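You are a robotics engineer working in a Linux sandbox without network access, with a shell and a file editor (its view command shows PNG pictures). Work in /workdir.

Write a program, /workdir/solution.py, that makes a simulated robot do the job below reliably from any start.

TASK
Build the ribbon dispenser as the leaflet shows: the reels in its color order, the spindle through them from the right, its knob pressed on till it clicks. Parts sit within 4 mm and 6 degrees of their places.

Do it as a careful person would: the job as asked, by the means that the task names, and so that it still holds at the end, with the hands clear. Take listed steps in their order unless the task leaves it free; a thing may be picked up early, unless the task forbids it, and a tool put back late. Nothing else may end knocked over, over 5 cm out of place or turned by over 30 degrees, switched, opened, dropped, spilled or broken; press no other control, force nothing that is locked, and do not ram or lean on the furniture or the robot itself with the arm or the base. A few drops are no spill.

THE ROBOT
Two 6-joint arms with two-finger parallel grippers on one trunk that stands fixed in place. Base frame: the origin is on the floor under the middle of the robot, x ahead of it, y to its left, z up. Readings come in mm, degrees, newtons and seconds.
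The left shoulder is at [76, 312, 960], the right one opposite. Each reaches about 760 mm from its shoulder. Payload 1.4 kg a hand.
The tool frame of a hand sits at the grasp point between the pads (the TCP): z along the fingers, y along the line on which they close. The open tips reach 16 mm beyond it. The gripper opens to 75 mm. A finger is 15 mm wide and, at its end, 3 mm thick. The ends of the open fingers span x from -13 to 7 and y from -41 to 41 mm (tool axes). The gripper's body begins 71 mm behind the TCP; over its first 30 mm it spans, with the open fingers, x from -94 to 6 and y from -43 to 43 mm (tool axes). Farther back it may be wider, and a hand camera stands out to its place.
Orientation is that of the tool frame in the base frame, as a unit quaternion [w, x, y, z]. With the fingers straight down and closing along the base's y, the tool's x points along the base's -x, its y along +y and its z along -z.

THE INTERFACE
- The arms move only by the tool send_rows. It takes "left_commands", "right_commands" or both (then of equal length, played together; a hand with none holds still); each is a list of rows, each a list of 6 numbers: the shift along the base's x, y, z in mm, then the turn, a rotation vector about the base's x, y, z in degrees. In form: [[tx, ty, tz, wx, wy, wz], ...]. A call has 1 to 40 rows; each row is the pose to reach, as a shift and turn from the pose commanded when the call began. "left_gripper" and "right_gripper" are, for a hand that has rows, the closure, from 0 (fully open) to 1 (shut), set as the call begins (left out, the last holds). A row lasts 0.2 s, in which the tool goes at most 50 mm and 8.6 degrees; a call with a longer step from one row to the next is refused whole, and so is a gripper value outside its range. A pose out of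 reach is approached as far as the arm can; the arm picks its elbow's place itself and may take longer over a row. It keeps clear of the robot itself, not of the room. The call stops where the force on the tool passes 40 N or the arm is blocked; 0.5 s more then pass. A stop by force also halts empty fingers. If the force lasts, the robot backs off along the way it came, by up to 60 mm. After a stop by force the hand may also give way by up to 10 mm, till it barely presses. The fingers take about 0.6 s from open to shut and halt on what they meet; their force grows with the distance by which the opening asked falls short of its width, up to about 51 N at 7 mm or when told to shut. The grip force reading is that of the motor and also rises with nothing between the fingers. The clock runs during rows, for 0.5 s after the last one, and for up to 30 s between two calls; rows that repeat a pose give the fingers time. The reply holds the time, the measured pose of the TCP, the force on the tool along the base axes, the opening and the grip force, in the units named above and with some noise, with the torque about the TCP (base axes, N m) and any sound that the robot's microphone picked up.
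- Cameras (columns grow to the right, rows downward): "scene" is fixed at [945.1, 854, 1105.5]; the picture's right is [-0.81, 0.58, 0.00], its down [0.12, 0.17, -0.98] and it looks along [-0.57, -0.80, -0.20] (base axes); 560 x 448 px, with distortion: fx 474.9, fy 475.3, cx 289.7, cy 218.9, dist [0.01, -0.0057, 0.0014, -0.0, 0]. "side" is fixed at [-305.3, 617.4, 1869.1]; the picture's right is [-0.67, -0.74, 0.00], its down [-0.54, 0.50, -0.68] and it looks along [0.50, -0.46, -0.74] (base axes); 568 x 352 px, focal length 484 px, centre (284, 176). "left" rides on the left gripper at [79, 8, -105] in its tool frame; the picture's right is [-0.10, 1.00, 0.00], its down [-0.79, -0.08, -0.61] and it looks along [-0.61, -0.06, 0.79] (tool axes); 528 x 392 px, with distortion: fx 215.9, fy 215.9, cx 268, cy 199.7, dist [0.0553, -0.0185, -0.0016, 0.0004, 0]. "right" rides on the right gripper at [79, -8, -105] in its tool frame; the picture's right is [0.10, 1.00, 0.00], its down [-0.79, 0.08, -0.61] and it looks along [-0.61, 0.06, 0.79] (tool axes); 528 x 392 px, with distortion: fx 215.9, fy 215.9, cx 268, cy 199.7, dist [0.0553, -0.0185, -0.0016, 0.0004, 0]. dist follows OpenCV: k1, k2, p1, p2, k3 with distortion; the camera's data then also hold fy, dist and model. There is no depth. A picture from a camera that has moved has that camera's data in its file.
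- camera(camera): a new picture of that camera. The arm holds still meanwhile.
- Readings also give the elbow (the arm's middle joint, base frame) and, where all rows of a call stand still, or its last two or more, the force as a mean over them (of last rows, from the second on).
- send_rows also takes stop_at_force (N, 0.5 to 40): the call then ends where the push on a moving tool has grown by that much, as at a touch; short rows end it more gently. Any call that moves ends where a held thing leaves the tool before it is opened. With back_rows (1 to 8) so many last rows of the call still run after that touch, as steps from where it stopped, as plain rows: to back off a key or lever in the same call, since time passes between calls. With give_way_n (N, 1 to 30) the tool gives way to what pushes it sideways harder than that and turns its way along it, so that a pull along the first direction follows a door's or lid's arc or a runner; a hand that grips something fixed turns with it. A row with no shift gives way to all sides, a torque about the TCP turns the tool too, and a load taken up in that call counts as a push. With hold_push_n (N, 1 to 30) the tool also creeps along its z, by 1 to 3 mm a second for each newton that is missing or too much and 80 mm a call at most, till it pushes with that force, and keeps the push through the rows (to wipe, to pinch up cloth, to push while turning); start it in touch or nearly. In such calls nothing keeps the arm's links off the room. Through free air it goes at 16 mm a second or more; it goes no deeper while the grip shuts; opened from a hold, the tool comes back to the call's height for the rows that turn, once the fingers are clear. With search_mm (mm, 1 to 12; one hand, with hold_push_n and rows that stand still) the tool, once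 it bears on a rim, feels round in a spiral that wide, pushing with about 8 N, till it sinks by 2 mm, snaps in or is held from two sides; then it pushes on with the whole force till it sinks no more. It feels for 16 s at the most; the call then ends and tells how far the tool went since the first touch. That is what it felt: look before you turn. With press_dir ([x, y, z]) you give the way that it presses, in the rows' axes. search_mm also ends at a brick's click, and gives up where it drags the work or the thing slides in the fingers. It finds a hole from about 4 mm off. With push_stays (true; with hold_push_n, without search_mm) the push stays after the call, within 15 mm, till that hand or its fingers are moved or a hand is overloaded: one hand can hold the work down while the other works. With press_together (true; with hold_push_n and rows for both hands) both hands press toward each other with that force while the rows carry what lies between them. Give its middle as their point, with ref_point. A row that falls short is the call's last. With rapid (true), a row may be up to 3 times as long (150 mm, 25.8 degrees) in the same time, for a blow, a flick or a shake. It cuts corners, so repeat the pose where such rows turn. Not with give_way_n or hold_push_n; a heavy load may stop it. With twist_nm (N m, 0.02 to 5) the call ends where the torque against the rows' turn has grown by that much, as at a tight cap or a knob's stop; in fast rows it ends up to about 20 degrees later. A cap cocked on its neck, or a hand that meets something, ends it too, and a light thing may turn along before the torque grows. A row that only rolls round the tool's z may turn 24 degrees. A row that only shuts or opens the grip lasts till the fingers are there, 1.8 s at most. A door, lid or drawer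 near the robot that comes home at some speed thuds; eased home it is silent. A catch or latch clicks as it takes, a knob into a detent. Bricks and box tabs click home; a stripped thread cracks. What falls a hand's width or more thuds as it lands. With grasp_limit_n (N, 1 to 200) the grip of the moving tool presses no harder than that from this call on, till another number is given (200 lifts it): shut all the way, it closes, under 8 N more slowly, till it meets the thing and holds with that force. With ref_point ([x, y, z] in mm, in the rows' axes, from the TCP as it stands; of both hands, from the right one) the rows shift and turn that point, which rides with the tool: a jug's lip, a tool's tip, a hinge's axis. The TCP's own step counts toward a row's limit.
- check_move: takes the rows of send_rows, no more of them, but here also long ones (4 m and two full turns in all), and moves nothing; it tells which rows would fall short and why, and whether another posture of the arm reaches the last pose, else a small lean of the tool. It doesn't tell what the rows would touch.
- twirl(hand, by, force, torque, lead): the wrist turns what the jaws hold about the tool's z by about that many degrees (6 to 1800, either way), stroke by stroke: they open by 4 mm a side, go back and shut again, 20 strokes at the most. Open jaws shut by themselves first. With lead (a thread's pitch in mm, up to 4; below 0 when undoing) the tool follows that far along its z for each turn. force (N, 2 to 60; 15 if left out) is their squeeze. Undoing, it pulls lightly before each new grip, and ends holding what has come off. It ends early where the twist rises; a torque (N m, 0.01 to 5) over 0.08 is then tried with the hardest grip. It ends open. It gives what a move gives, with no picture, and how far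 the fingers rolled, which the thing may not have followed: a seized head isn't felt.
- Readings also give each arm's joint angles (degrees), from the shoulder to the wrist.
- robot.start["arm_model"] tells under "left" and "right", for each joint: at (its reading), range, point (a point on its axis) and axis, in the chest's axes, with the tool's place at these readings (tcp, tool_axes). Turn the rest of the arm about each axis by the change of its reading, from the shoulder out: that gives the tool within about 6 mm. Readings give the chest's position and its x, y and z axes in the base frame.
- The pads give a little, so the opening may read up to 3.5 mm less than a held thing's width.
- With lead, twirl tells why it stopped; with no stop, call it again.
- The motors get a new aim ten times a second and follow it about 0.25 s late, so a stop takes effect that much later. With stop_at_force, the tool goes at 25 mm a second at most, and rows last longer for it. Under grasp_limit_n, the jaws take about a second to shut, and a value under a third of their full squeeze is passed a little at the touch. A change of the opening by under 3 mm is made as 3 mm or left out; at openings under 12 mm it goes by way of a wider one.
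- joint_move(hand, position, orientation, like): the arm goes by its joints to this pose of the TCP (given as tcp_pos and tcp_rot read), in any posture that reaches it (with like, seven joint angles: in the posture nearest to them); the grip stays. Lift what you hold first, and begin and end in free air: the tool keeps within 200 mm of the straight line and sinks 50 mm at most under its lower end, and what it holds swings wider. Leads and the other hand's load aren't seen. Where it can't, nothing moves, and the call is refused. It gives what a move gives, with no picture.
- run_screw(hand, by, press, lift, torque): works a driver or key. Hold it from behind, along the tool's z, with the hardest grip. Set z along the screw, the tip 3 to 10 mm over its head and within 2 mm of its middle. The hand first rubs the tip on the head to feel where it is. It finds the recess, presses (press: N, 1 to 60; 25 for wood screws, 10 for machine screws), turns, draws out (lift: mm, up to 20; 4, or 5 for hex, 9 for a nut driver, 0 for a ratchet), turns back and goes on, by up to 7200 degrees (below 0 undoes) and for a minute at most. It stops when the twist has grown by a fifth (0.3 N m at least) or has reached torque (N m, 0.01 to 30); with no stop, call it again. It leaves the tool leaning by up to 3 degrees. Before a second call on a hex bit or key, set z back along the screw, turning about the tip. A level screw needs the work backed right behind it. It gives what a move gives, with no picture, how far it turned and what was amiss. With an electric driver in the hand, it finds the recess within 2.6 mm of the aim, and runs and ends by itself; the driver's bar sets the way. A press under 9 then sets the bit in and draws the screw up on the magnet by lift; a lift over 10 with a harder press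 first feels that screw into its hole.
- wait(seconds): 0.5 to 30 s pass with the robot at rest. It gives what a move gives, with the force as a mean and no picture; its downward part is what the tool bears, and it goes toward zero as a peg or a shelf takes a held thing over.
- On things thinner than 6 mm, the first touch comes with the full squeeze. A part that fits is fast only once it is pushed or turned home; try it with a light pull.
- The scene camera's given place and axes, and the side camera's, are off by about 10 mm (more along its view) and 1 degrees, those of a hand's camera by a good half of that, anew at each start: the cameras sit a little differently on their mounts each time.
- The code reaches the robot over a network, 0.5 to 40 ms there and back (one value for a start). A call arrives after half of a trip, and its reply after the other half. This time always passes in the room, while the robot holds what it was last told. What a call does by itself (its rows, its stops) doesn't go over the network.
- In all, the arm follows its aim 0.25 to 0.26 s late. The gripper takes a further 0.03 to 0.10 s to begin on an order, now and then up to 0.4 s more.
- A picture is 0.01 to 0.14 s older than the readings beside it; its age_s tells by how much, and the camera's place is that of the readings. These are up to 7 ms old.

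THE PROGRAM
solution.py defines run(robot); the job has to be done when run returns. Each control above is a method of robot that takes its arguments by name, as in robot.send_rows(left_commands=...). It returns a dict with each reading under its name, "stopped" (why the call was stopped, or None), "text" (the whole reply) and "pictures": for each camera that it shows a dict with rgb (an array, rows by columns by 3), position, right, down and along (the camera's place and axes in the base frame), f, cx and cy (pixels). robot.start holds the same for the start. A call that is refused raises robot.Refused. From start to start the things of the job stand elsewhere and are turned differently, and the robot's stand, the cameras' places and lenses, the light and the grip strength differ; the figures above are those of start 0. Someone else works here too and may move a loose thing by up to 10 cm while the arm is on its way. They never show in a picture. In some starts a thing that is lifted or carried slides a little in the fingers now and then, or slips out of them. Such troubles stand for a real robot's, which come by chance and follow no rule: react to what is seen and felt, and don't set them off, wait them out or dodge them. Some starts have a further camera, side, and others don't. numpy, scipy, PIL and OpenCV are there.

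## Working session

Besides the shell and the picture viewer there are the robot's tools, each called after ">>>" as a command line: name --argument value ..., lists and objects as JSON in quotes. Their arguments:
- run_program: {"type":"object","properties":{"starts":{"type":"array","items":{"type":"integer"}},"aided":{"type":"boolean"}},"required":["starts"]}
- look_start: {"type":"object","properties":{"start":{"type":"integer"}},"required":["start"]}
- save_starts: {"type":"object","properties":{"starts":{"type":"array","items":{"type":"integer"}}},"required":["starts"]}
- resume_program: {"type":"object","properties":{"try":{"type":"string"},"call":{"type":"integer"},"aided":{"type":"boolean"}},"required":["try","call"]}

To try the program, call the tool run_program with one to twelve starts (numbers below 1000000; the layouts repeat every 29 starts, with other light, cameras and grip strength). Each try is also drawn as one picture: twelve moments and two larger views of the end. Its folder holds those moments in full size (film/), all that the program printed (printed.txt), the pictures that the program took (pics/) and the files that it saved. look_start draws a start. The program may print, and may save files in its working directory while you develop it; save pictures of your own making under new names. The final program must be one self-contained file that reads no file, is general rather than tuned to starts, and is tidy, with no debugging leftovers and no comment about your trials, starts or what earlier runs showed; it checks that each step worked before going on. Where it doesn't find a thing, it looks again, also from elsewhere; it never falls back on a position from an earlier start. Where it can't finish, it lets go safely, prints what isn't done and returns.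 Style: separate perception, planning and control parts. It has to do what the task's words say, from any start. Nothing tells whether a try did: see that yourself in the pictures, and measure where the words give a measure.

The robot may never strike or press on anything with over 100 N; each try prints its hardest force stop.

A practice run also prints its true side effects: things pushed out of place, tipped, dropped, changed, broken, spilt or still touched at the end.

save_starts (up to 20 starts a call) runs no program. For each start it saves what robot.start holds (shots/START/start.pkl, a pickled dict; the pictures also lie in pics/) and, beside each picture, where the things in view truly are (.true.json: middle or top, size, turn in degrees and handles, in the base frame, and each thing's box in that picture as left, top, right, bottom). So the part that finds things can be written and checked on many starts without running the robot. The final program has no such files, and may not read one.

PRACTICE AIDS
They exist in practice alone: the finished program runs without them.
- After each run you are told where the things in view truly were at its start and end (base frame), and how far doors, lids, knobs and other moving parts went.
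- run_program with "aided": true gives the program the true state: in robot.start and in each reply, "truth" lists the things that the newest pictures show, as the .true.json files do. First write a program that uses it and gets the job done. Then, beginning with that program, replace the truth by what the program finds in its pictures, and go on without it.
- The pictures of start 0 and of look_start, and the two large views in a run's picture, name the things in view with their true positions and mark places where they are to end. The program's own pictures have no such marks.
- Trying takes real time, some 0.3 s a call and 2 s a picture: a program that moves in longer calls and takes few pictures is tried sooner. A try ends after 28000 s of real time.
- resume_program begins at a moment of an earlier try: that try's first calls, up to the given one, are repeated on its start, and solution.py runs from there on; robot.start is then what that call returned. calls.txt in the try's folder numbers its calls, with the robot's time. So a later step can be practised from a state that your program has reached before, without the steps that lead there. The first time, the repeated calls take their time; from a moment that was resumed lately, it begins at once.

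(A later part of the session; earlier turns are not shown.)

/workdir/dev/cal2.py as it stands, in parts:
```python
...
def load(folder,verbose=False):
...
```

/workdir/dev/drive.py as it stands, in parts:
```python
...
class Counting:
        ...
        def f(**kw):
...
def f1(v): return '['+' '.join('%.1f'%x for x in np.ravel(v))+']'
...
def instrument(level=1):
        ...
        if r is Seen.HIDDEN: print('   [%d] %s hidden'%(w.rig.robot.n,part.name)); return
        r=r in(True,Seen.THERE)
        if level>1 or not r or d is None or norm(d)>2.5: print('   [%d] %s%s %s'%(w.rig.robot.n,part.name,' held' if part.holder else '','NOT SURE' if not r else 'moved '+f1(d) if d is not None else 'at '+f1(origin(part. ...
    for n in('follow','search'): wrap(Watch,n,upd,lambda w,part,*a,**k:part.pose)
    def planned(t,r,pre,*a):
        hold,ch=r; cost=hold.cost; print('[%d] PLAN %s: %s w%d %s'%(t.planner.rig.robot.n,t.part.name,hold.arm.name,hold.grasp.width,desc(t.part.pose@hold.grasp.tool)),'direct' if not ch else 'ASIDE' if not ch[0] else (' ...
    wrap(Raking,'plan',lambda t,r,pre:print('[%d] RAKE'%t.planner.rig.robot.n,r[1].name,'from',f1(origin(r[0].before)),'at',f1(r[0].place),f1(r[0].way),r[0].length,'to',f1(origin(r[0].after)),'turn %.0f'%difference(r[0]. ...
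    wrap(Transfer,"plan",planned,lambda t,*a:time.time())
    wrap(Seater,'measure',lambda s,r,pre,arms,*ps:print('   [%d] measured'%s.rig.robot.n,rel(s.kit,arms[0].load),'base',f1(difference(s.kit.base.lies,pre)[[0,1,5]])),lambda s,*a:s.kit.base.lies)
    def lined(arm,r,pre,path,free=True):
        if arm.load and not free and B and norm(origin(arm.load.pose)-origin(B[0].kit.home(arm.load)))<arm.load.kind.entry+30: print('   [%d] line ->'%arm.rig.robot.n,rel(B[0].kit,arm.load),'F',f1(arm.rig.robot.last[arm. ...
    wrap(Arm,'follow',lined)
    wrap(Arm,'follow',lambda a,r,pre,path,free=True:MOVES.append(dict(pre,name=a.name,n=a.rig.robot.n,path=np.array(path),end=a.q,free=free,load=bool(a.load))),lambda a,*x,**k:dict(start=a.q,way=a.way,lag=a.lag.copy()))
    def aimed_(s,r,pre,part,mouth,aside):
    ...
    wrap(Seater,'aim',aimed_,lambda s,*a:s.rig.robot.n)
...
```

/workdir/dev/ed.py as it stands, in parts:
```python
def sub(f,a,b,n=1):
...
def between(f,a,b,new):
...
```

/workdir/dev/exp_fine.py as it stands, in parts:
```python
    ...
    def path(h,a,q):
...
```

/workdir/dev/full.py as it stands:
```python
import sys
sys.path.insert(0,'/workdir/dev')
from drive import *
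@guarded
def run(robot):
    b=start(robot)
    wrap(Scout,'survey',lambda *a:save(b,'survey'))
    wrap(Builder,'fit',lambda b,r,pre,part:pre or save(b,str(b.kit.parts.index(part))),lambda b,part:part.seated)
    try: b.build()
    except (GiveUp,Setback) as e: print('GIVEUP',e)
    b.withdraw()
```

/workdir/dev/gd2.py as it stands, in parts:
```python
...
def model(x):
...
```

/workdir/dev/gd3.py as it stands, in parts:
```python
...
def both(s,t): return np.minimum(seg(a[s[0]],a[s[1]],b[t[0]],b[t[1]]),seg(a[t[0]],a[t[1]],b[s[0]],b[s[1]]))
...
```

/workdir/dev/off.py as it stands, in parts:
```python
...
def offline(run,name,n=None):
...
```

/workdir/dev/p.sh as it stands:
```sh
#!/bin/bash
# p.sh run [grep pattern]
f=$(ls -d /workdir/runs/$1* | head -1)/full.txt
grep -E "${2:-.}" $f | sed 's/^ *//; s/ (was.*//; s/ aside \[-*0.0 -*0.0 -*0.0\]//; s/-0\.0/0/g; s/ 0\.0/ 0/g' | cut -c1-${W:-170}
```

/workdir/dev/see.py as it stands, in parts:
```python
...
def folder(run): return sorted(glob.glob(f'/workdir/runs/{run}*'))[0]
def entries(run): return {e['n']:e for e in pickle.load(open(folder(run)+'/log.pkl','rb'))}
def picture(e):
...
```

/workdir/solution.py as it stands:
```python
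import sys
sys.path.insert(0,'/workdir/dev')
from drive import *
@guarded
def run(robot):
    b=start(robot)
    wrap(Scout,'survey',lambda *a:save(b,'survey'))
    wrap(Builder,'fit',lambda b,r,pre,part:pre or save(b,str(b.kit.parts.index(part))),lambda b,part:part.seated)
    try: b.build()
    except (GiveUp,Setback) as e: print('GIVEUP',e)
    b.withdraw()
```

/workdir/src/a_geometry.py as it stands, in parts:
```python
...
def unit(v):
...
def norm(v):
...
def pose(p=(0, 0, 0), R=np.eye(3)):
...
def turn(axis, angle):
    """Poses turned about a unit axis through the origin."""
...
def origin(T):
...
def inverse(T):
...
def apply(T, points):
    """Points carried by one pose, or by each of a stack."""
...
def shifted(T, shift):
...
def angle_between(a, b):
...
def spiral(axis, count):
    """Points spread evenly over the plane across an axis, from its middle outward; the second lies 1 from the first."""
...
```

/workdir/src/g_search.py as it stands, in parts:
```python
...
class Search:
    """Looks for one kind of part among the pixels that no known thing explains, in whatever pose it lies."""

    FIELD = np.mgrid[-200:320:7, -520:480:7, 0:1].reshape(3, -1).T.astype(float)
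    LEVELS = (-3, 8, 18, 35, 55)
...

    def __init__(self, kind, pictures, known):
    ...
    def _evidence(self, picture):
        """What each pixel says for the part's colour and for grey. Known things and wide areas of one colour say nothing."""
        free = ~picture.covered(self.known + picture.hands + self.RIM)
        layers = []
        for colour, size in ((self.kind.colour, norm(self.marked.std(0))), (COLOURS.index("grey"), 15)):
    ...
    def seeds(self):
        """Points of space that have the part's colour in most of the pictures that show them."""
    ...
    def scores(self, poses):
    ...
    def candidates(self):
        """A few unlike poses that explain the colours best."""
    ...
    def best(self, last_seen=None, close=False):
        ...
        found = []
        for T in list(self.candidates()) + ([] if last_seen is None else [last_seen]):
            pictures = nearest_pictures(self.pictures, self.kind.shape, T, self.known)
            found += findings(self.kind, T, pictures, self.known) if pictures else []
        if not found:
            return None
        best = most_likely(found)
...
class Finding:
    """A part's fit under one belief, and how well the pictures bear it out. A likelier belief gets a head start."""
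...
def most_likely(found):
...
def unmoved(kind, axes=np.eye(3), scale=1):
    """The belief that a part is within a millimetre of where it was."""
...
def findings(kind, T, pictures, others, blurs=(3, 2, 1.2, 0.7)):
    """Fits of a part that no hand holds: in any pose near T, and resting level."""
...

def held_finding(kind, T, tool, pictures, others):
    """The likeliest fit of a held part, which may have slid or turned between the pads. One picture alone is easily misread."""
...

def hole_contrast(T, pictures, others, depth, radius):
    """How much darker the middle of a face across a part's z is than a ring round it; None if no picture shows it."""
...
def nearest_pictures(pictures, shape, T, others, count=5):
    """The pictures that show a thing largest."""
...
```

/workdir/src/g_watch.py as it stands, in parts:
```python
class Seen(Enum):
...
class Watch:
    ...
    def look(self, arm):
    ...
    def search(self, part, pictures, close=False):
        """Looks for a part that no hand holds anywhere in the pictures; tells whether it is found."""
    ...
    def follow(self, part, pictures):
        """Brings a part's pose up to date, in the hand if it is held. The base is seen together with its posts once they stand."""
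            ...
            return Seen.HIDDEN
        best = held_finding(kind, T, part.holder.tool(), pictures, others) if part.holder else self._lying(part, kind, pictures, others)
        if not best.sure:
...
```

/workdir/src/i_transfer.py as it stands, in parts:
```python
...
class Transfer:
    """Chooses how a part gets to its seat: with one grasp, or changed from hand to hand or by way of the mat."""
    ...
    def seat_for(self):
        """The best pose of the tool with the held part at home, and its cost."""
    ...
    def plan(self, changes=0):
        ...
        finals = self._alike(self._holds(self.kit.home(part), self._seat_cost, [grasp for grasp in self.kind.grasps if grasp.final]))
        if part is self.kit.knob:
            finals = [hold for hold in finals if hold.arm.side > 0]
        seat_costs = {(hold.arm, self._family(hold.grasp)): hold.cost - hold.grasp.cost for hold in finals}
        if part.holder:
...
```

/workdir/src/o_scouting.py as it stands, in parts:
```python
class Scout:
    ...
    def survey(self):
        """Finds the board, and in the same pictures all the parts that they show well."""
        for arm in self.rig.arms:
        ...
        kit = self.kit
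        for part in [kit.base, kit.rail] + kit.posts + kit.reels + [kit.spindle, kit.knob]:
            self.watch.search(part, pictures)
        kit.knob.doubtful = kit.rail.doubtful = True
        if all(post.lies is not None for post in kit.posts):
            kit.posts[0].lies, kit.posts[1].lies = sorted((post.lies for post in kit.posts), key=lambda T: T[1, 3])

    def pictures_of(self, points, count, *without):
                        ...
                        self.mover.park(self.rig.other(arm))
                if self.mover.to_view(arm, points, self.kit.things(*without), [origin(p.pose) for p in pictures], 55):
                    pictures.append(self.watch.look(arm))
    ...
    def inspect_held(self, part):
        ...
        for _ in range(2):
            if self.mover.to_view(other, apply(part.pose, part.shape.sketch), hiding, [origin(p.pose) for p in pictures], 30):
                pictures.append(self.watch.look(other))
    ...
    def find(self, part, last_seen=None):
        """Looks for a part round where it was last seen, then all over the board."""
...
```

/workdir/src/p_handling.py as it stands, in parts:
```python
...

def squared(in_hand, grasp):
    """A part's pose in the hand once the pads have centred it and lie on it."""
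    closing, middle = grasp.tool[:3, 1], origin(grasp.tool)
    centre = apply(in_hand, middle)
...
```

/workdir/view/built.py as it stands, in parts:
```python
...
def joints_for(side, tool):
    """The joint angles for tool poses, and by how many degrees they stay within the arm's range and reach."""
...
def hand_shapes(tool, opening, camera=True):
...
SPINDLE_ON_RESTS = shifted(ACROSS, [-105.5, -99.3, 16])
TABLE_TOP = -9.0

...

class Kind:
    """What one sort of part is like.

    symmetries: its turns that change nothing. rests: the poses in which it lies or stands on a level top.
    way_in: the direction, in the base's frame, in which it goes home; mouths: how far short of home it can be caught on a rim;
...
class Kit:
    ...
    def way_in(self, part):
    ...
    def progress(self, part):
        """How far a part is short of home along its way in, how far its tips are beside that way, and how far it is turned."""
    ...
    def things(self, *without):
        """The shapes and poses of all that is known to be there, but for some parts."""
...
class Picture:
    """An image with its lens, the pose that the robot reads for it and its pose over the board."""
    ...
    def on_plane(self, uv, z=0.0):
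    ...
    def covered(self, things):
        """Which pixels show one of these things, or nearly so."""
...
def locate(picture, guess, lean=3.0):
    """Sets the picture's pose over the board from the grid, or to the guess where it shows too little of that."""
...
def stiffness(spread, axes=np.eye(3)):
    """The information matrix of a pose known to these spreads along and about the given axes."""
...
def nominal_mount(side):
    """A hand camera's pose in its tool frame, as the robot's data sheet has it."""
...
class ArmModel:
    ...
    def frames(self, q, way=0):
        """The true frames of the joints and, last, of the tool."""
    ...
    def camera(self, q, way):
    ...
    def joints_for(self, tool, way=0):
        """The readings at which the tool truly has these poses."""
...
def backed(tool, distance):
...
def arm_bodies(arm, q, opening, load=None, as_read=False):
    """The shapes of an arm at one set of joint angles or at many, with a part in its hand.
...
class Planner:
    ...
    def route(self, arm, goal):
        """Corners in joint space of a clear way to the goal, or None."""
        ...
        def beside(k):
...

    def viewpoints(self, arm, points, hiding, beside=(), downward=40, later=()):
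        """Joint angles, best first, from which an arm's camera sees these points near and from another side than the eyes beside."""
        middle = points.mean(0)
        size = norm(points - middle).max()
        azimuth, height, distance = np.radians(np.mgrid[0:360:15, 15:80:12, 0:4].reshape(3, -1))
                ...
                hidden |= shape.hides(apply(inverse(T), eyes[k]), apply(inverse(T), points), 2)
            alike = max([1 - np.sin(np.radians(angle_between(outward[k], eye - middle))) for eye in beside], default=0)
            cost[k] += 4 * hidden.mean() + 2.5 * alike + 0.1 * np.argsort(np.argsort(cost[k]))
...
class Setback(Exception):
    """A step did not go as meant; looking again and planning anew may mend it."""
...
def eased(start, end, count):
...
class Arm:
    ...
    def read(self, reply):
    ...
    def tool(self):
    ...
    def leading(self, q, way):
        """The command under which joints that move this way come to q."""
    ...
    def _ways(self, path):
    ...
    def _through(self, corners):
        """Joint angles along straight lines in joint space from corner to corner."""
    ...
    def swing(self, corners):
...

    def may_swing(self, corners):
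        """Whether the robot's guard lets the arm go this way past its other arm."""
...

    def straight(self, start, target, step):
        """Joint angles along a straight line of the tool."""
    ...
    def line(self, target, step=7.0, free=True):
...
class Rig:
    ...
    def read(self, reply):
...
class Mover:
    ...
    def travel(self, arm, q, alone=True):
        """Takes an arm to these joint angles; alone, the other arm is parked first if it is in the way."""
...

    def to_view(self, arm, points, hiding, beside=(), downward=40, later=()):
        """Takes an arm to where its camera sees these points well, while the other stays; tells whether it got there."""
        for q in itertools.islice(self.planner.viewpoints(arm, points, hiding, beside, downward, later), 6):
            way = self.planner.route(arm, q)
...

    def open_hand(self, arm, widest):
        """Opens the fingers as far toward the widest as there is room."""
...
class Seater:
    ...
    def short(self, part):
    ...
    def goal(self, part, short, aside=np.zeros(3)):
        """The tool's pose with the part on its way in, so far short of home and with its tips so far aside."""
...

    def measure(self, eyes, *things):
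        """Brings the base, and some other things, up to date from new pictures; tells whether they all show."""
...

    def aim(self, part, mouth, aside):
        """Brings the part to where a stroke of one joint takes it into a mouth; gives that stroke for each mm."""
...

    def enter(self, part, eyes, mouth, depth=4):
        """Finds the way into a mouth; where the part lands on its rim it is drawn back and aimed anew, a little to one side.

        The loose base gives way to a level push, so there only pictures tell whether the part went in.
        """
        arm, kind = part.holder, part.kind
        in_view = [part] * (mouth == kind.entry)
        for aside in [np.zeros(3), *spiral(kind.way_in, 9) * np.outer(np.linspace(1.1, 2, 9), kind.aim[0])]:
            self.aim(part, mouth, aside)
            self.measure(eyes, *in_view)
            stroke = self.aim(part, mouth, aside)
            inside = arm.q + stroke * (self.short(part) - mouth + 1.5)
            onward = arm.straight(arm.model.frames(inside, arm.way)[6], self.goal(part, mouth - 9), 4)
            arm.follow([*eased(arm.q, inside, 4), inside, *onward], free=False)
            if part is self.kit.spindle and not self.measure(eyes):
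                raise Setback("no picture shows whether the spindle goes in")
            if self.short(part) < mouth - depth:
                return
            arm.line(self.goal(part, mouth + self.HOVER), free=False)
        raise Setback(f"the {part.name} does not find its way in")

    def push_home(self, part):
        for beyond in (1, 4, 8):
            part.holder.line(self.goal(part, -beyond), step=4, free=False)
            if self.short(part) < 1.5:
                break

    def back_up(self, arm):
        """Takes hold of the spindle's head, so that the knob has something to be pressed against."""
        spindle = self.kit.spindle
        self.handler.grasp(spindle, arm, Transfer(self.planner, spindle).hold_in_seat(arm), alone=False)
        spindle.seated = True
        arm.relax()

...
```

```bash
cd /workdir && cat > dev/t.py <<'E'
from off import *
def test(run,name,ns,prev,grasp_axis):
    E=entries(run); pics=[picture(E[n]) for n in ns]; tool=E[ns[0]]['tool']; part=BY[name]; kind=part.kind
    T=tool@inverse(E[prev[0]]['tool'])@E[prev[1]]['parts'][name]
    others=[(BY[k].shape,v) for k,v in E[ns[-1]]['parts'].items() if v is not None and k!=name]+[(s,np.eye(4)) for s in FIXTURES]
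    def show(tag,f):
        H=inverse(tool)@f.pose; y=H[:3,1]*np.sign(H[1,1])
        print('  ',tag,'worth %.2f sup %.2f col %.2f'%(f.worth,f.support,f.colours),'oop %.1f %.1f'%(np.degrees(y[0]),np.degrees(y[2])),f1(apply(H,kind.tips).mean(0)))
    print(run,name,ns)
    show('steady',Finding(kind,T,pics,others,unmoved(kind,tool,[1,.7,1,.7,1,.7])))
    show('loose ',Finding(kind,T,pics,others,stiffness([4,1.5,4,3,8,3],tool)))
    show('tight ',Finding(kind,T,pics,others,stiffness([4,.6,4,.4,8,.4],tool)))
    show('held  ',held_finding(kind,T,tool,pics,others))
test('036_start24','right post',(81,82),(74,75),1)
test('036_start24','right post',(141,142),(74,75),1)
test('036_start24','right post',(91,92),(74,75),1)
test('036_start10','spindle',(381,382),(376,376),1)
test('036_start10','spindle',(469,470),(376,376),1)
E
python3 dev/t.py; python3 - <<'E'
import sys; sys.path.insert(0,'/workdir/dev')
from off import *
E=entries('036_start10')
for n in (373,376): print(n,f1(apply(inverse(E[n]['tool'])@E[n]['parts']['spindle'],[0,0,198])))
E
S=440 C=3 python3 dev/see.py 036_start10 spindle 0 376 381 382
```

```text
036_start24 right post (81, 82)
   steady worth 2.00 sup 0.66 col 0.96 oop 0.6 -0.1 [49.1 -0.8 43.9]
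   loose  worth 2.12 sup 0.73 col 0.96 oop 2.9 -2.4 [49.0 0.4 43.6]
   tight  worth 2.02 sup 0.67 col 0.96 oop 0.5 0.1 [49.2 -0.9 43.8]
   held   worth 2.12 sup 0.73 col 0.96 oop 2.9 -2.4 [49.0 0.4 43.6]
036_start24 right post (141, 142)
   steady worth 2.01 sup 0.66 col 0.97 oop 0.9 -0.1 [49.1 -0.9 44.2]
   loose  worth 2.03 sup 0.68 col 0.94 oop 1.6 -0.8 [50.5 -0.6 45.4]
   tight  worth 1.99 sup 0.66 col 0.94 oop 0.7 0.1 [50.3 -1.1 45.2]
   held   worth 2.11 sup 0.66 col 0.97 oop 0.9 -0.1 [49.1 -0.9 44.2]
036_start24 right post (91, 92)
   steady worth 2.08 sup 0.70 col 0.97 oop 0.9 -0.3 [49.4 -0.7 44.2]
   loose  worth 2.09 sup 0.71 col 0.96 oop 1.4 -1.0 [49.4 -0.3 43.9]
   tight  worth 2.07 sup 0.70 col 0.96 oop 0.6 0.0 [49.6 -1.0 44.2]
   held   worth 2.18 sup 0.70 col 0.97 oop 0.9 -0.3 [49.4 -0.7 44.2]
036_start10 spindle (381, 382)
   steady worth 1.71 sup 0.61 col 0.69 oop 0.7 -57.3 [200.3 1.4 11.6]
   loose  worth 1.94 sup 0.70 col 0.76 oop 2.2 -57.2 [197.7 0.9 19.6]
   tight  worth 1.94 sup 0.70 col 0.76 oop 2.1 -57.3 [197.7 1.0 19.5]
   held   worth 1.94 sup 0.70 col 0.76 oop 2.2 -57.2 [197.7 0.9 19.6]
036_start10 spindle (469, 470)
   steady worth 1.79 sup 0.66 col 0.69 oop -0.1 57.3 [201.0 2.5 8.6]
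   loose  worth 1.82 sup 0.68 col 0.70 oop 0.7 57.3 [199.4 3.0 7.4]
   tight  worth 1.84 sup 0.68 col 0.71 oop 0.5 57.3 [199.7 2.6 7.8]
   held   worth 1.89 sup 0.66 col 0.69 oop -0.1 57.3 [201.0 2.5 8.6]
373 [201.0 0.6 8.9]
376 [201.0 1.0 8.7]
```

View /workdir/view/a.png

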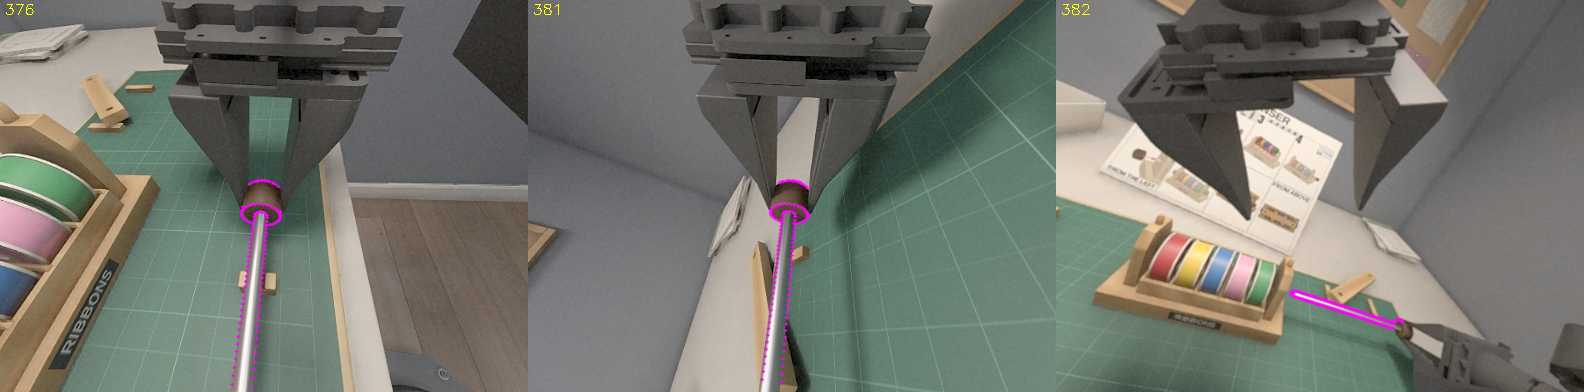

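```bash
cd /workdir && cat > dev/t.py <<'E'
from ed import *
# --- in-hand priors
between('g_search','def held_finding','def hole_contrast','''def held_finding(part, pictures, others):
    """The likeliest fit of a held part: as it was, slid or turned between the pads, or askew. One picture alone is easily misread."""
    kind, tool = part.kind, part.holder.tool()
    slid, lead = stiffness([4, 0.7, 4, 0.6, 8, 0.6], tool), 0.03 if len(pictures) > 1 else max(0.2, 8 / kind.shape.radius)
    best = most_likely([Finding(kind, part.pose, pictures, others, unmoved(kind, tool, [1, 0.7, 1, 0.6, 1, 0.6]), 0.07 + lead),
                        Finding(kind, tool @ squared(part.in_hand, part.grasp), pictures, others, slid),
                        Finding(kind, part.pose, pictures, others, stiffness([4, 1.5, 4, 3, 8, 3], tool), -0.15)])
    slides = [pose(step * axis) for axis in (EX, EZ) for step in (-4, 4)] + [turn(EY, angle * 50 / max(kind.shape.radius, 50)) for angle in (-7, 7)]
    for _ in range(4):
        starts = tool @ np.array(slides) @ inverse(tool) @ best.pose
        other = most_likely([Finding(kind, start, pictures, others, slid, blurs=(2, 1.2, 0.7)) for start in starts])
        if other.worth < best.worth + lead * best.sure:
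            break
        best = other
    return best


''')
sub('g_watch','held_finding(kind, T, part.holder.tool(), pictures, others)','held_finding(part, pictures, others)')
s=open('/workdir/src/p_handling.py').read(); k=s.index('\n\ndef squared'); body=s[k:].strip('\n'); open('/workdir/src/p_handling.py','w').write(s[:k].rstrip('\n')+'\n')
sub('c_tkit','class Kind:',body+'\n\n\nclass Kind:')
# --- the floor beyond the table
sub('c_tkit','TABLE_TOP = -9.0','TABLE_TOP, TABLE_FRONT = -9.0, -190.0')
sub('g_search','np.mgrid[-200:320:7,','np.mgrid[TABLE_FRONT:320:7,')
sub('g_search','''Known things and wide areas of one colour say nothing."""
        free = ~picture.covered(self.known + picture.hands + self.RIM)
''','''Known things, the floor and wide areas of one colour say nothing."""
        ahead = picture.on_plane(np.mgrid[4:picture.width:8, 4:picture.height:8].T, TABLE_TOP)[..., 0]
        free = ~picture.covered(self.known + picture.hands + self.RIM) & (cv2.resize(ahead, (picture.width, picture.height)) > TABLE_FRONT)
''')
sub('g_search','''            found += findings(self.kind, T, pictures, self.known) if pictures else []
''','''            found += findings(self.kind, T, pictures, self.known) if pictures else []
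        found = [finding for finding in found if finding.pose[0, 3] > TABLE_FRONT and finding.pose[2, 3] > TABLE_TOP]
''')
# --- viewpoints that differ across an axis
sub('h_planning','''    def viewpoints(self, arm, points, hiding, beside=(), downward=40, later=()):
        """Joint angles, best first, from which an arm's camera sees these points near and from another side than the eyes beside."""
        middle = points.mean(0)
''','''    def viewpoints(self, arm, points, hiding, beside=(), downward=40, later=(), along=np.zeros(3)):
        """Joint angles, best first, from which an arm's camera sees these points near and from another side than the eyes beside.

        later are joint angles that the other arm will need; along is a direction whose measure hardly matters.
        """
        middle, across = points.mean(0), np.eye(3) - 0.8 * np.outer(along, along)
''')
sub('h_planning','angle_between(outward[k], eye - middle)','angle_between(across @ outward[k], across @ (eye - middle))')
sub('n_moving','''    def to_view(self, arm, points, hiding, beside=(), downward=40, later=()):''','''    def to_view(self, arm, points, hiding, *wishes):''')
sub('n_moving','viewpoints(arm, points, hiding, beside, downward, later)','viewpoints(arm, points, hiding, *wishes)')
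# --- seating
between('q_seating','    def measure(self','    def aim(self','''    def measure(self, eyes, *things, earlier=()):
        """Brings the base, and some other things, up to date from new pictures; tells whether they all show."""
        pictures, shown = [*earlier] + [self.watch.look(arm) for arm in eyes], True
        for thing in (self.kit.base, *things):
            seen = self.watch.follow(thing, pictures)
            if seen is Seen.GONE:
                thing.doubtful = True
                raise Setback(f"the {thing.name} is not seen where it should be")
            shown &= seen is Seen.THERE
        return shown

    def view(self, part, beside, points=None):
        """Takes the free hand's camera to where it sees a held part's tips from another side than the eye beside does."""
        arm, kind = part.holder, part.kind
        if points is None:
            near_tips = part.shape.skin[norm(part.shape.skin[:, None] - kind.tips).min(1) < 100]
            points = apply(self.goal(part, kind.entry + 8) @ part.in_hand, np.vstack([near_tips[::1 + len(near_tips) // 20], kind.tips.repeat(6, 0)]))
        hiding = self.kit.things(part) + [body[:2] for body in arm_bodies(arm, arm.q, arm.opening)]
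        later = [self.goal(part, short) for short in (-10, kind.entry / 2)] + [backed(self.goal(part, 0), STAND_OFF)]
        return self.mover.to_view(self.rig.other(arm), points, hiding, [origin(beside.tool() @ beside.model.mount)], 35,
                                  arm.model.joints_for(np.array(later)), self.kit.way_in(part))

    def measure_in_depth(self, part, eyes):
        """Measures a held part with the free hand's camera in two places, since one alone can't tell how far off it is."""
        earlier = [self.watch.look(arm) for arm in eyes[1:]]
        moved = bool(earlier) and self.view(part, eyes[1])
        self.measure(eyes if moved else eyes[:1], part, earlier=earlier)

    def come_near(self, part):
        """Carries the part to before its seat, and the other hand's camera to where it sees both. Gives the arms that look."""
        arm, kind = part.holder, part.kind
        tool, _ = Transfer(self.planner, part).seat_for()
        self.mover.travel(arm, arm.model.joints_for(shifted(tool, -self.kit.way_in(part) * (kind.entry + kind.lead))))
        for points in (None, apply(self.kit.base.lies, FRAME.sketch)):
            eyes = [arm] + [self.rig.other(arm)] * self.view(part, arm, points)
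            if self.measure(eyes, part):
                break
        if not np.isfinite(Transfer(self.planner, part).seat_for()[1]):
            raise Setback(f"the {part.name} can't be seated as it is held")
        return eyes

''')
between('q_seating','    def enter(self','    def push_home','''    def enter(self, part, eyes, mouth, depth=4):
        """Finds the way into a mouth; where the part lands on its rim it is drawn back and aimed anew, a little to one side."""
        kind = part.kind
        for tries, aside in enumerate([np.zeros(3), *spiral(kind.way_in, 7) * np.outer(np.linspace(1.1, 2.4, 7), kind.aim[0])]):
            self.aim(part, mouth, aside)
            if mouth != kind.entry:
                self.measure(eyes)
            elif tries or part not in self.kit.reels:
                self.measure_in_depth(part, eyes)
            else:
                self.measure(eyes, part)
            if self.thrust(part, eyes, mouth, aside, depth):
                return
            part.holder.line(self.goal(part, mouth + self.HOVER), free=False)
        raise Setback(f"the {part.name} does not find its way in")

    def thrust(self, part, eyes, mouth, aside, depth):
        """One try at a mouth; tells whether the part went in that deep. A part that is caught in it but sticks is pushed harder.

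        The loose base gives way to the spindle's level push, so there only pictures tell.
        """
        arm, stroke = part.holder, self.aim(part, mouth, aside)
        inside = arm.q + stroke * (self.short(part) - mouth + 1.5)
        onward = arm.straight(arm.model.frames(inside, arm.way)[6], self.goal(part, mouth - 9), 4)
        arm.follow([*eased(arm.q, inside, 4), inside, *onward], free=False)
        if part is self.kit.spindle:
            if not self.measure(eyes):
                raise Setback("no picture shows whether the spindle goes in")
        elif self.short(part) > mouth - depth and self.kit.progress(part)[1] < 3:
            arm.line(self.goal(part, mouth - 20), step=4, free=False)
        return self.short(part) < mouth - depth

''')
sub('q_seating','''        if part is self.kit.knob:
            self.back_up(''','''        if part is self.kit.knob:
            self.measure_in_depth(part, eyes)
            self.back_up(''')
E
python3 dev/t.py; cat dev/ed.py; sed -i 's/lambda s,r,pre,arms,\*ps:print/lambda s,r,pre,arms,*ps,**k:print/; s/lambda s,\*a:s.kit.base.lies)/lambda s,*a,**k:s.kit.base.lies)/' dev/drive.py
cat > dev/sv.py <<'E'
"""replays the survey's search of a run offline: sv.py RUN [part]"""
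from off import *
import json
from PIL import Image
def survey_pictures(run):
    b=offline(run,'survey'); pics=[]
    for f in sorted(glob.glob(folder(run)+'/pics/0[0-4]*_[lr]*.json')):
        n=int(os.path.basename(f)[:3])
        if not 0<n<=40: continue
        d=json.load(open(f)); d['rgb']=np.array(Image.open(f[:-4]+'png').convert('RGB')); p=Picture(d)
        arm=[a for a in b.rig.arms if a.name in f.split('/')[-1]][0]
        q=joints_for(arm.side,p.read_pose@inverse(nominal_mount(arm.side)))[0]
        locate(p,arm.model.camera(q,0)); p.hands=hand_shapes(p.pose@inverse(arm.model.mount),75,False); pics.append(p)
    return b,pics
if __name__=='__main__':
    import lib
    for run in sys.argv[1:]:
        b,pics=survey_pictures(run); kit=b.kit; old={p:p.lies for p in [kit.base]+kit.parts}
        for p in old: p.lies=None
        out=[]
        for part in [kit.base,kit.rail]+kit.posts+kit.reels+[kit.spindle,kit.knob]:
            b.watch.search(part,pics)
            if part.lies is None or old[part] is None or part not in kit.posts and norm(origin(part.lies)-origin(old[part]))>2: out.append('%s %s was %s'%(part.name,part.lies is not None and f1(origin(part.lies)),old[part] is not None and f1(origin(old[part]))))
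        print(run,len(pics),sum(p.located for p in pics),out)
E
python3 dev/sv.py 036_start24 036_start7
```

```text
def sub(f,a,b,n=1):
    import glob
    f=f if '/' in f else glob.glob('/workdir/src/'+f+'*')[0]
    s=open(f).read(); assert s.count(a)>=1,(f,a); open(f,'w').write(s.replace(a,b) if n==0 else s.replace(a,b,n))
def between(f,a,b,new):
    import glob
    f=f if '/' in f else glob.glob('/workdir/src/'+f+'*')[0]
    s=open(f).read(); i=s.index(a); j=s.index(b,i+1) if b else len(s); open(f,'w').write(s[:i]+new+s[j:])
036_start24 14 14 ['top rail [188.1 -343.8 6.9] was False', 'spindle [-104.1 -100.0 13.1] was [-106.6 -99.9 16.0]']
036_start7 14 14 ['spindle [154.2 -277.3 3.5] was False']
```

```bash
cd /workdir && cat > dev/t.py <<'E'
from sv import *
for run in ['036_start7','036_start24']:
    b,pics=survey_pictures(run); kit=b.kit; part=kit.spindle
    S=Search(part.kind,pics,kit.things(part,kit.knob)); seeds=S.seeds(); print(run,len(seeds),np.unique((seeds[:,:2]/60).round()*60,axis=0,return_counts=True))
    C=S.candidates(); print([f1(origin(T)) for T in C],f1(S.scores(C)),'true',S.scores(SPINDLE_ON_RESTS[None]))
    for T in [SPINDLE_ON_RESTS,C[0]]:
        pp=nearest_pictures(pics,part.shape,T,S.known)
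        for f in findings(part.kind,T,pp,S.known): print('  ',f1(origin(f.pose)),'w %.2f sup %.2f col %.2f seen %.2f'%(f.worth,f.support,f.colours,f.seen))
E
python3 dev/t.py
```

```text
036_start7 53 (array([[-120., -360.],
       [-120., -300.],
       [-120., -120.],
       [-120.,  -60.],
       [-120.,   -0.],
       [ -60., -360.],
       [ -60., -300.],
       [ 120., -240.],
       [ 180., -240.]]), array([ 9,  6, 12, 12,  1,  8,  2,  1,  2]))
['[179.2 -264.7 9.9]', '[135.5 -263.0 14.2]', '[194.9 -270.1 6.7]', '[190.6 -257.7 13.1]', '[128.1 -238.0 13.1]', '[-103.6 -114.1 11.8]', '[-106.7 -83.7 21.4]', '[-90.6 -329.9 12.6]', '[-87.3 -331.5 12.8]', '[-89.8 -329.6 12.7]'] [85.6 84.6 76.1 73.8 69.6 44.3 34.9 32.2 31.9 28.8] true [34.08]
   [-105.7 -99.8 15.2] w 1.96 sup 0.67 col 0.68 seen 0.74
   [-105.9 -99.9 16.0] w 2.09 sup 0.65 col 0.70 seen 0.74
   [153.9 -268.3 4.1] w 1.75 sup 0.42 col 0.88 seen 1.13
036_start24 80 (array([[-120., -300.],
       [-120., -240.],
       [-120., -120.],
       [-120.,  -60.],
       [ -60., -120.],
       [ 120., -300.],
       [ 120.,  300.],
       [ 180., -360.],
       [ 180., -300.],
       [ 240., -360.],
       [ 300., -360.]]), array([ 5, 21, 19,  1,  2,  7,  2,  8,  5,  9,  1]))
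['[-102.5 -107.6 14.1]', '[-101.4 -105.0 12.0]', '[169.4 -329.7 12.3]', '[155.4 -324.9 12.8]', '[178.8 -336.0 7.4]', '[153.8 256.5 12.8]', '[189.2 -348.0 3.5]', '[173.8 -335.6 8.4]', '[-128.3 -264.7 11.8]'] [94.3 81.9 65.1 64.9 64.9 63.0 49.4 49.4 42.9] true [51.73]
   [-105.7 -99.9 14.3] w 1.78 sup 0.58 col 0.65 seen 0.89
   [-107.3 -100.0 16.0] w 1.87 sup 0.56 col 0.61 seen 0.91
   [-104.9 -100.0 13.7] w 1.73 sup 0.56 col 0.63 seen 0.89
   [-107.3 -99.9 16.0] w 1.82 sup 0.56 col 0.57 seen 0.90
```

```bash
cd /workdir && cat > dev/t.py <<'E'
from ed import *
sub('g_search','''        for T in list(self.candidates()) + ([] if last_seen is None else [last_seen]):''','''        for T in [*self.candidates(), *[last_seen] * (last_seen is not None), *[SPINDLE_ON_RESTS] * (self.kind is SPINDLE_KIND)]:''')
sub('o_scouting','''        """Finds the board, and in the same pictures all the parts that they show well."""''','''        """Finds the board, and in the same pictures the parts; what these don't show well is looked for from elsewhere."""''')
sub('o_scouting','''        for part in [kit.base, kit.rail] + kit.posts + kit.reels + [kit.spindle, kit.knob]:
            self.watch.search(part, pictures)
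        kit.knob.doubtful = kit.rail.doubtful = True
        if all(post.lies is not None for post in kit.posts):
            kit.posts[0].lies, kit.posts[1].lies = sorted((post.lies for post in kit.posts), key=lambda T: T[1, 3])
''','''        missing = [part for part in [kit.base, kit.rail] + kit.posts + kit.reels + [kit.spindle, kit.knob] if not self.watch.search(part, pictures)]
        for part in missing:
            with suppress(GiveUp, Setback):
                self.find(part)
        kit.knob.doubtful = kit.rail.doubtful = True
        if all(post.lies is not None for post in kit.posts):
            kit.posts[0].lies, kit.posts[1].lies = sorted((post.lies for post in kit.posts), key=lambda T: T[1, 3])
''')
E
python3 dev/t.py; W=200 dev/p.sh 036_start16 "." | awk '/^\[(4[0-9]|5[0-9]|6[0-9]|7[0-9]|22[0-9]|23[0-9]|24[0-9]|25[0-9]|26[0-9])\]/' | grep -v " at \[.*\]$"; sed -n '55,63p' runs/036_start16/calls.txt | cut -c1-150
```

```text
[40] PLAN right post: left w12 yaw-0 tilt50 direct cost 0  0.1s
[48] grasped, opening 11.4
[56] right post held moved [1.7 0.3 -5.9 0.3 -4.0 -0.7]
[56] measured tips [8.0 20.7 29.3 8.0 20.9 31.0] turn [3.8 -3.6 0.5] base [0.2 0.2 -0.1]
[60] left hand out of reach, approached as far as the arm can: row 1 (row 1: the arm would meet the other arm; short by 5.0 mm and 0 degrees)
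[62] PLAN right post: left w12 yaw6 tilt46 direct cost 0  0.1s
[70] measured tips [-2.0 -3.9 36.8 -2.0 -4.0 36.7] turn [0.1 0.4 -0.4] base [-0.5 -0.3 0.1]
[223] grasped, opening 55.2
[238] grasped, opening 21.6
[239] PLAN blue reel: left w22 yaw-92 tilt42 direct cost 0  0.1s
[247] measured tips [-0.1 0.5 63.5] turn [0.1 0 0.4] base [0.2 0.2 -0.1]
[248] aimed in 1, J2, hover 5.8 tips [0.7 0.2 19.0] turn [-0.1 0 0.1]
[250] measured tips [2.0 -0.9 25.0] turn [0 0 0.5] base [0 0.1 0]
[250] aimed in 0, J2, hover 6.0 tips [0.7 0.2 19.0] turn [0 0 0.5]
[251] left hand out of reach, approached as far as the arm can: row 6 (row 6: the arm would meet the other arm; short by 4.0 mm and 1.0 degrees)
[253] line -> tips [-2.3 2.1 39.9] turn [0.9 0 0.4] F [0.3 -0.3 -1.2]
[254] PLAN blue reel: left w22 yaw1 tilt14 direct cost 0  0.1s
[262] measured tips [-0.7 -0.2 63.7] turn [0.1 0 -0.2] base [0 -0.1 0]
[264] aimed in 2, J2, hover 6.6 tips [-0.6 -0.2 19.0] turn [0.1 0 -0.6]
[266] measured tips [1.4 -1.1 25.7] turn [0.0 0 -0.2] base [0.0 0.1 0.1]
[266] aimed in 0, J2, hover 6.7 tips [0 0 19.0] turn [0.0 0 -0.2]
[267] line -> tips [-0.3 -0.3 7.0] turn [0.0 0 0.3] F [1.3 -0.1 -1.7]
[268] line -> tips [-0.1 -0.4 -0.7] turn [-0.1 0 0.2] F [1.7 -1.0 0.6]
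55 136.7 s camera
56 136.8 s camera
57 139.2 s send_rows
58 140.5 s send_rows
59 141.9 s send_rows
60 142.6 s send_rows
61 143.4 s joint_move
62 146.2 s send_rows
63 146.3 s check_move
```

```bash
cd /workdir && cat > dev/t.py <<'E'
from ed import *
between('m_control','    def may_swing','    def straight','''    def may_swing(self, corners, later=()):
        """Whether the robot's guard lets the arm go this way past its other arm, and then lets that go to later joint angles."""
        path, other = self._through(corners), self.rig.other(self)
        path = list(self.leading(path, self._ways(path))[::-1][::len(path) // (40 - len(later)) + 1][::-1])
        rows = {self.name: self.rows(np.array(path + path[-1:] * len(later)))}
        if len(later):
            rows[other.name] = other.rows(np.array([other.command] * len(path) + list(later)))
        for before, row in zip(rows[self.name], rows[self.name][1:]):
            row[3:] = min(row[3:], row[3:] - 360 * unit(row[3:]), key=lambda turned: norm(turned - before[3:]))
        try:
            return "other arm" not in self.rig.robot.check_move(**{name + "_commands": own.tolist() for name, own in rows.items()})["text"]
        except self.rig.robot.Refused:
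            return True

''')
between('n_moving','    def to_view','    def open_hand','''    def to_view(self, arm, points, hiding, later=(), **wishes):
        """Takes an arm to where its camera sees these points well, while the other stays; tells whether it got there."""
        for q in itertools.islice(self.planner.viewpoints(arm, points, hiding, later, **wishes), 8):
            way = self.planner.route(arm, q)
            if way is not None and (not len(later) or arm.may_swing(way, later)):
                arm.swing(way)
                return True
        return False

''')
sub('h_planning','hiding, beside=(), downward=40, later=(), along=np.zeros(3)):','hiding, later, beside=(), downward=40, along=np.zeros(3)):')
sub('o_scouting','[origin(p.pose) for p in pictures], 55)','beside=[origin(p.pose) for p in pictures], downward=55)')
sub('o_scouting','[origin(p.pose) for p in pictures], 30)','beside=[origin(p.pose) for p in pictures], downward=30)')
between('q_seating','        later = [self.goal','    def measure_in_depth','''        later = np.array([self.goal(part, short) for short in (kind.entry / 2, -10)] + [backed(self.goal(part, 0), STAND_OFF)])
        later = arm.model.joints_for(np.concatenate([later, shifted(later, -12 * arm.side * EY)]))
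        return self.mover.to_view(self.rig.other(arm), points, hiding, later, beside=[origin(beside.tool() @ beside.model.mount)],
                                  downward=35, along=self.kit.way_in(part))

''')
E
python3 dev/t.py; grep -n "to_view\|viewpoints" src/*.py dev/drive.py; python3 -c "
import sys; sys.path.insert(0,'dev'); import lib"; cp dev/full.py solution.py
```

```text
src/h_planning.py:2:# Planning: keeping clear, routes, viewpoints, and how each part gets to its seat
src/h_planning.py:138:    def viewpoints(self, arm, points, hiding, later, beside=(), downward=40, along=np.zeros(3)):
src/n_moving.py:25:    def to_view(self, arm, points, hiding, later=(), **wishes):
src/n_moving.py:27:        for q in itertools.islice(self.planner.viewpoints(arm, points, hiding, later, **wishes), 8):
src/o_scouting.py:46:                if self.mover.to_view(arm, points, self.kit.things(*without), beside=[origin(p.pose) for p in pictures], downward=55):
src/o_scouting.py:74:            if self.mover.to_view(other, apply(part.pose, part.shape.sketch), hiding, beside=[origin(p.pose) for p in pictures], downward=30):
src/q_seating.py:44:        return self.mover.to_view(self.rig.other(arm), points, hiding, later, beside=[origin(beside.tool() @ beside.model.mount)],
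```

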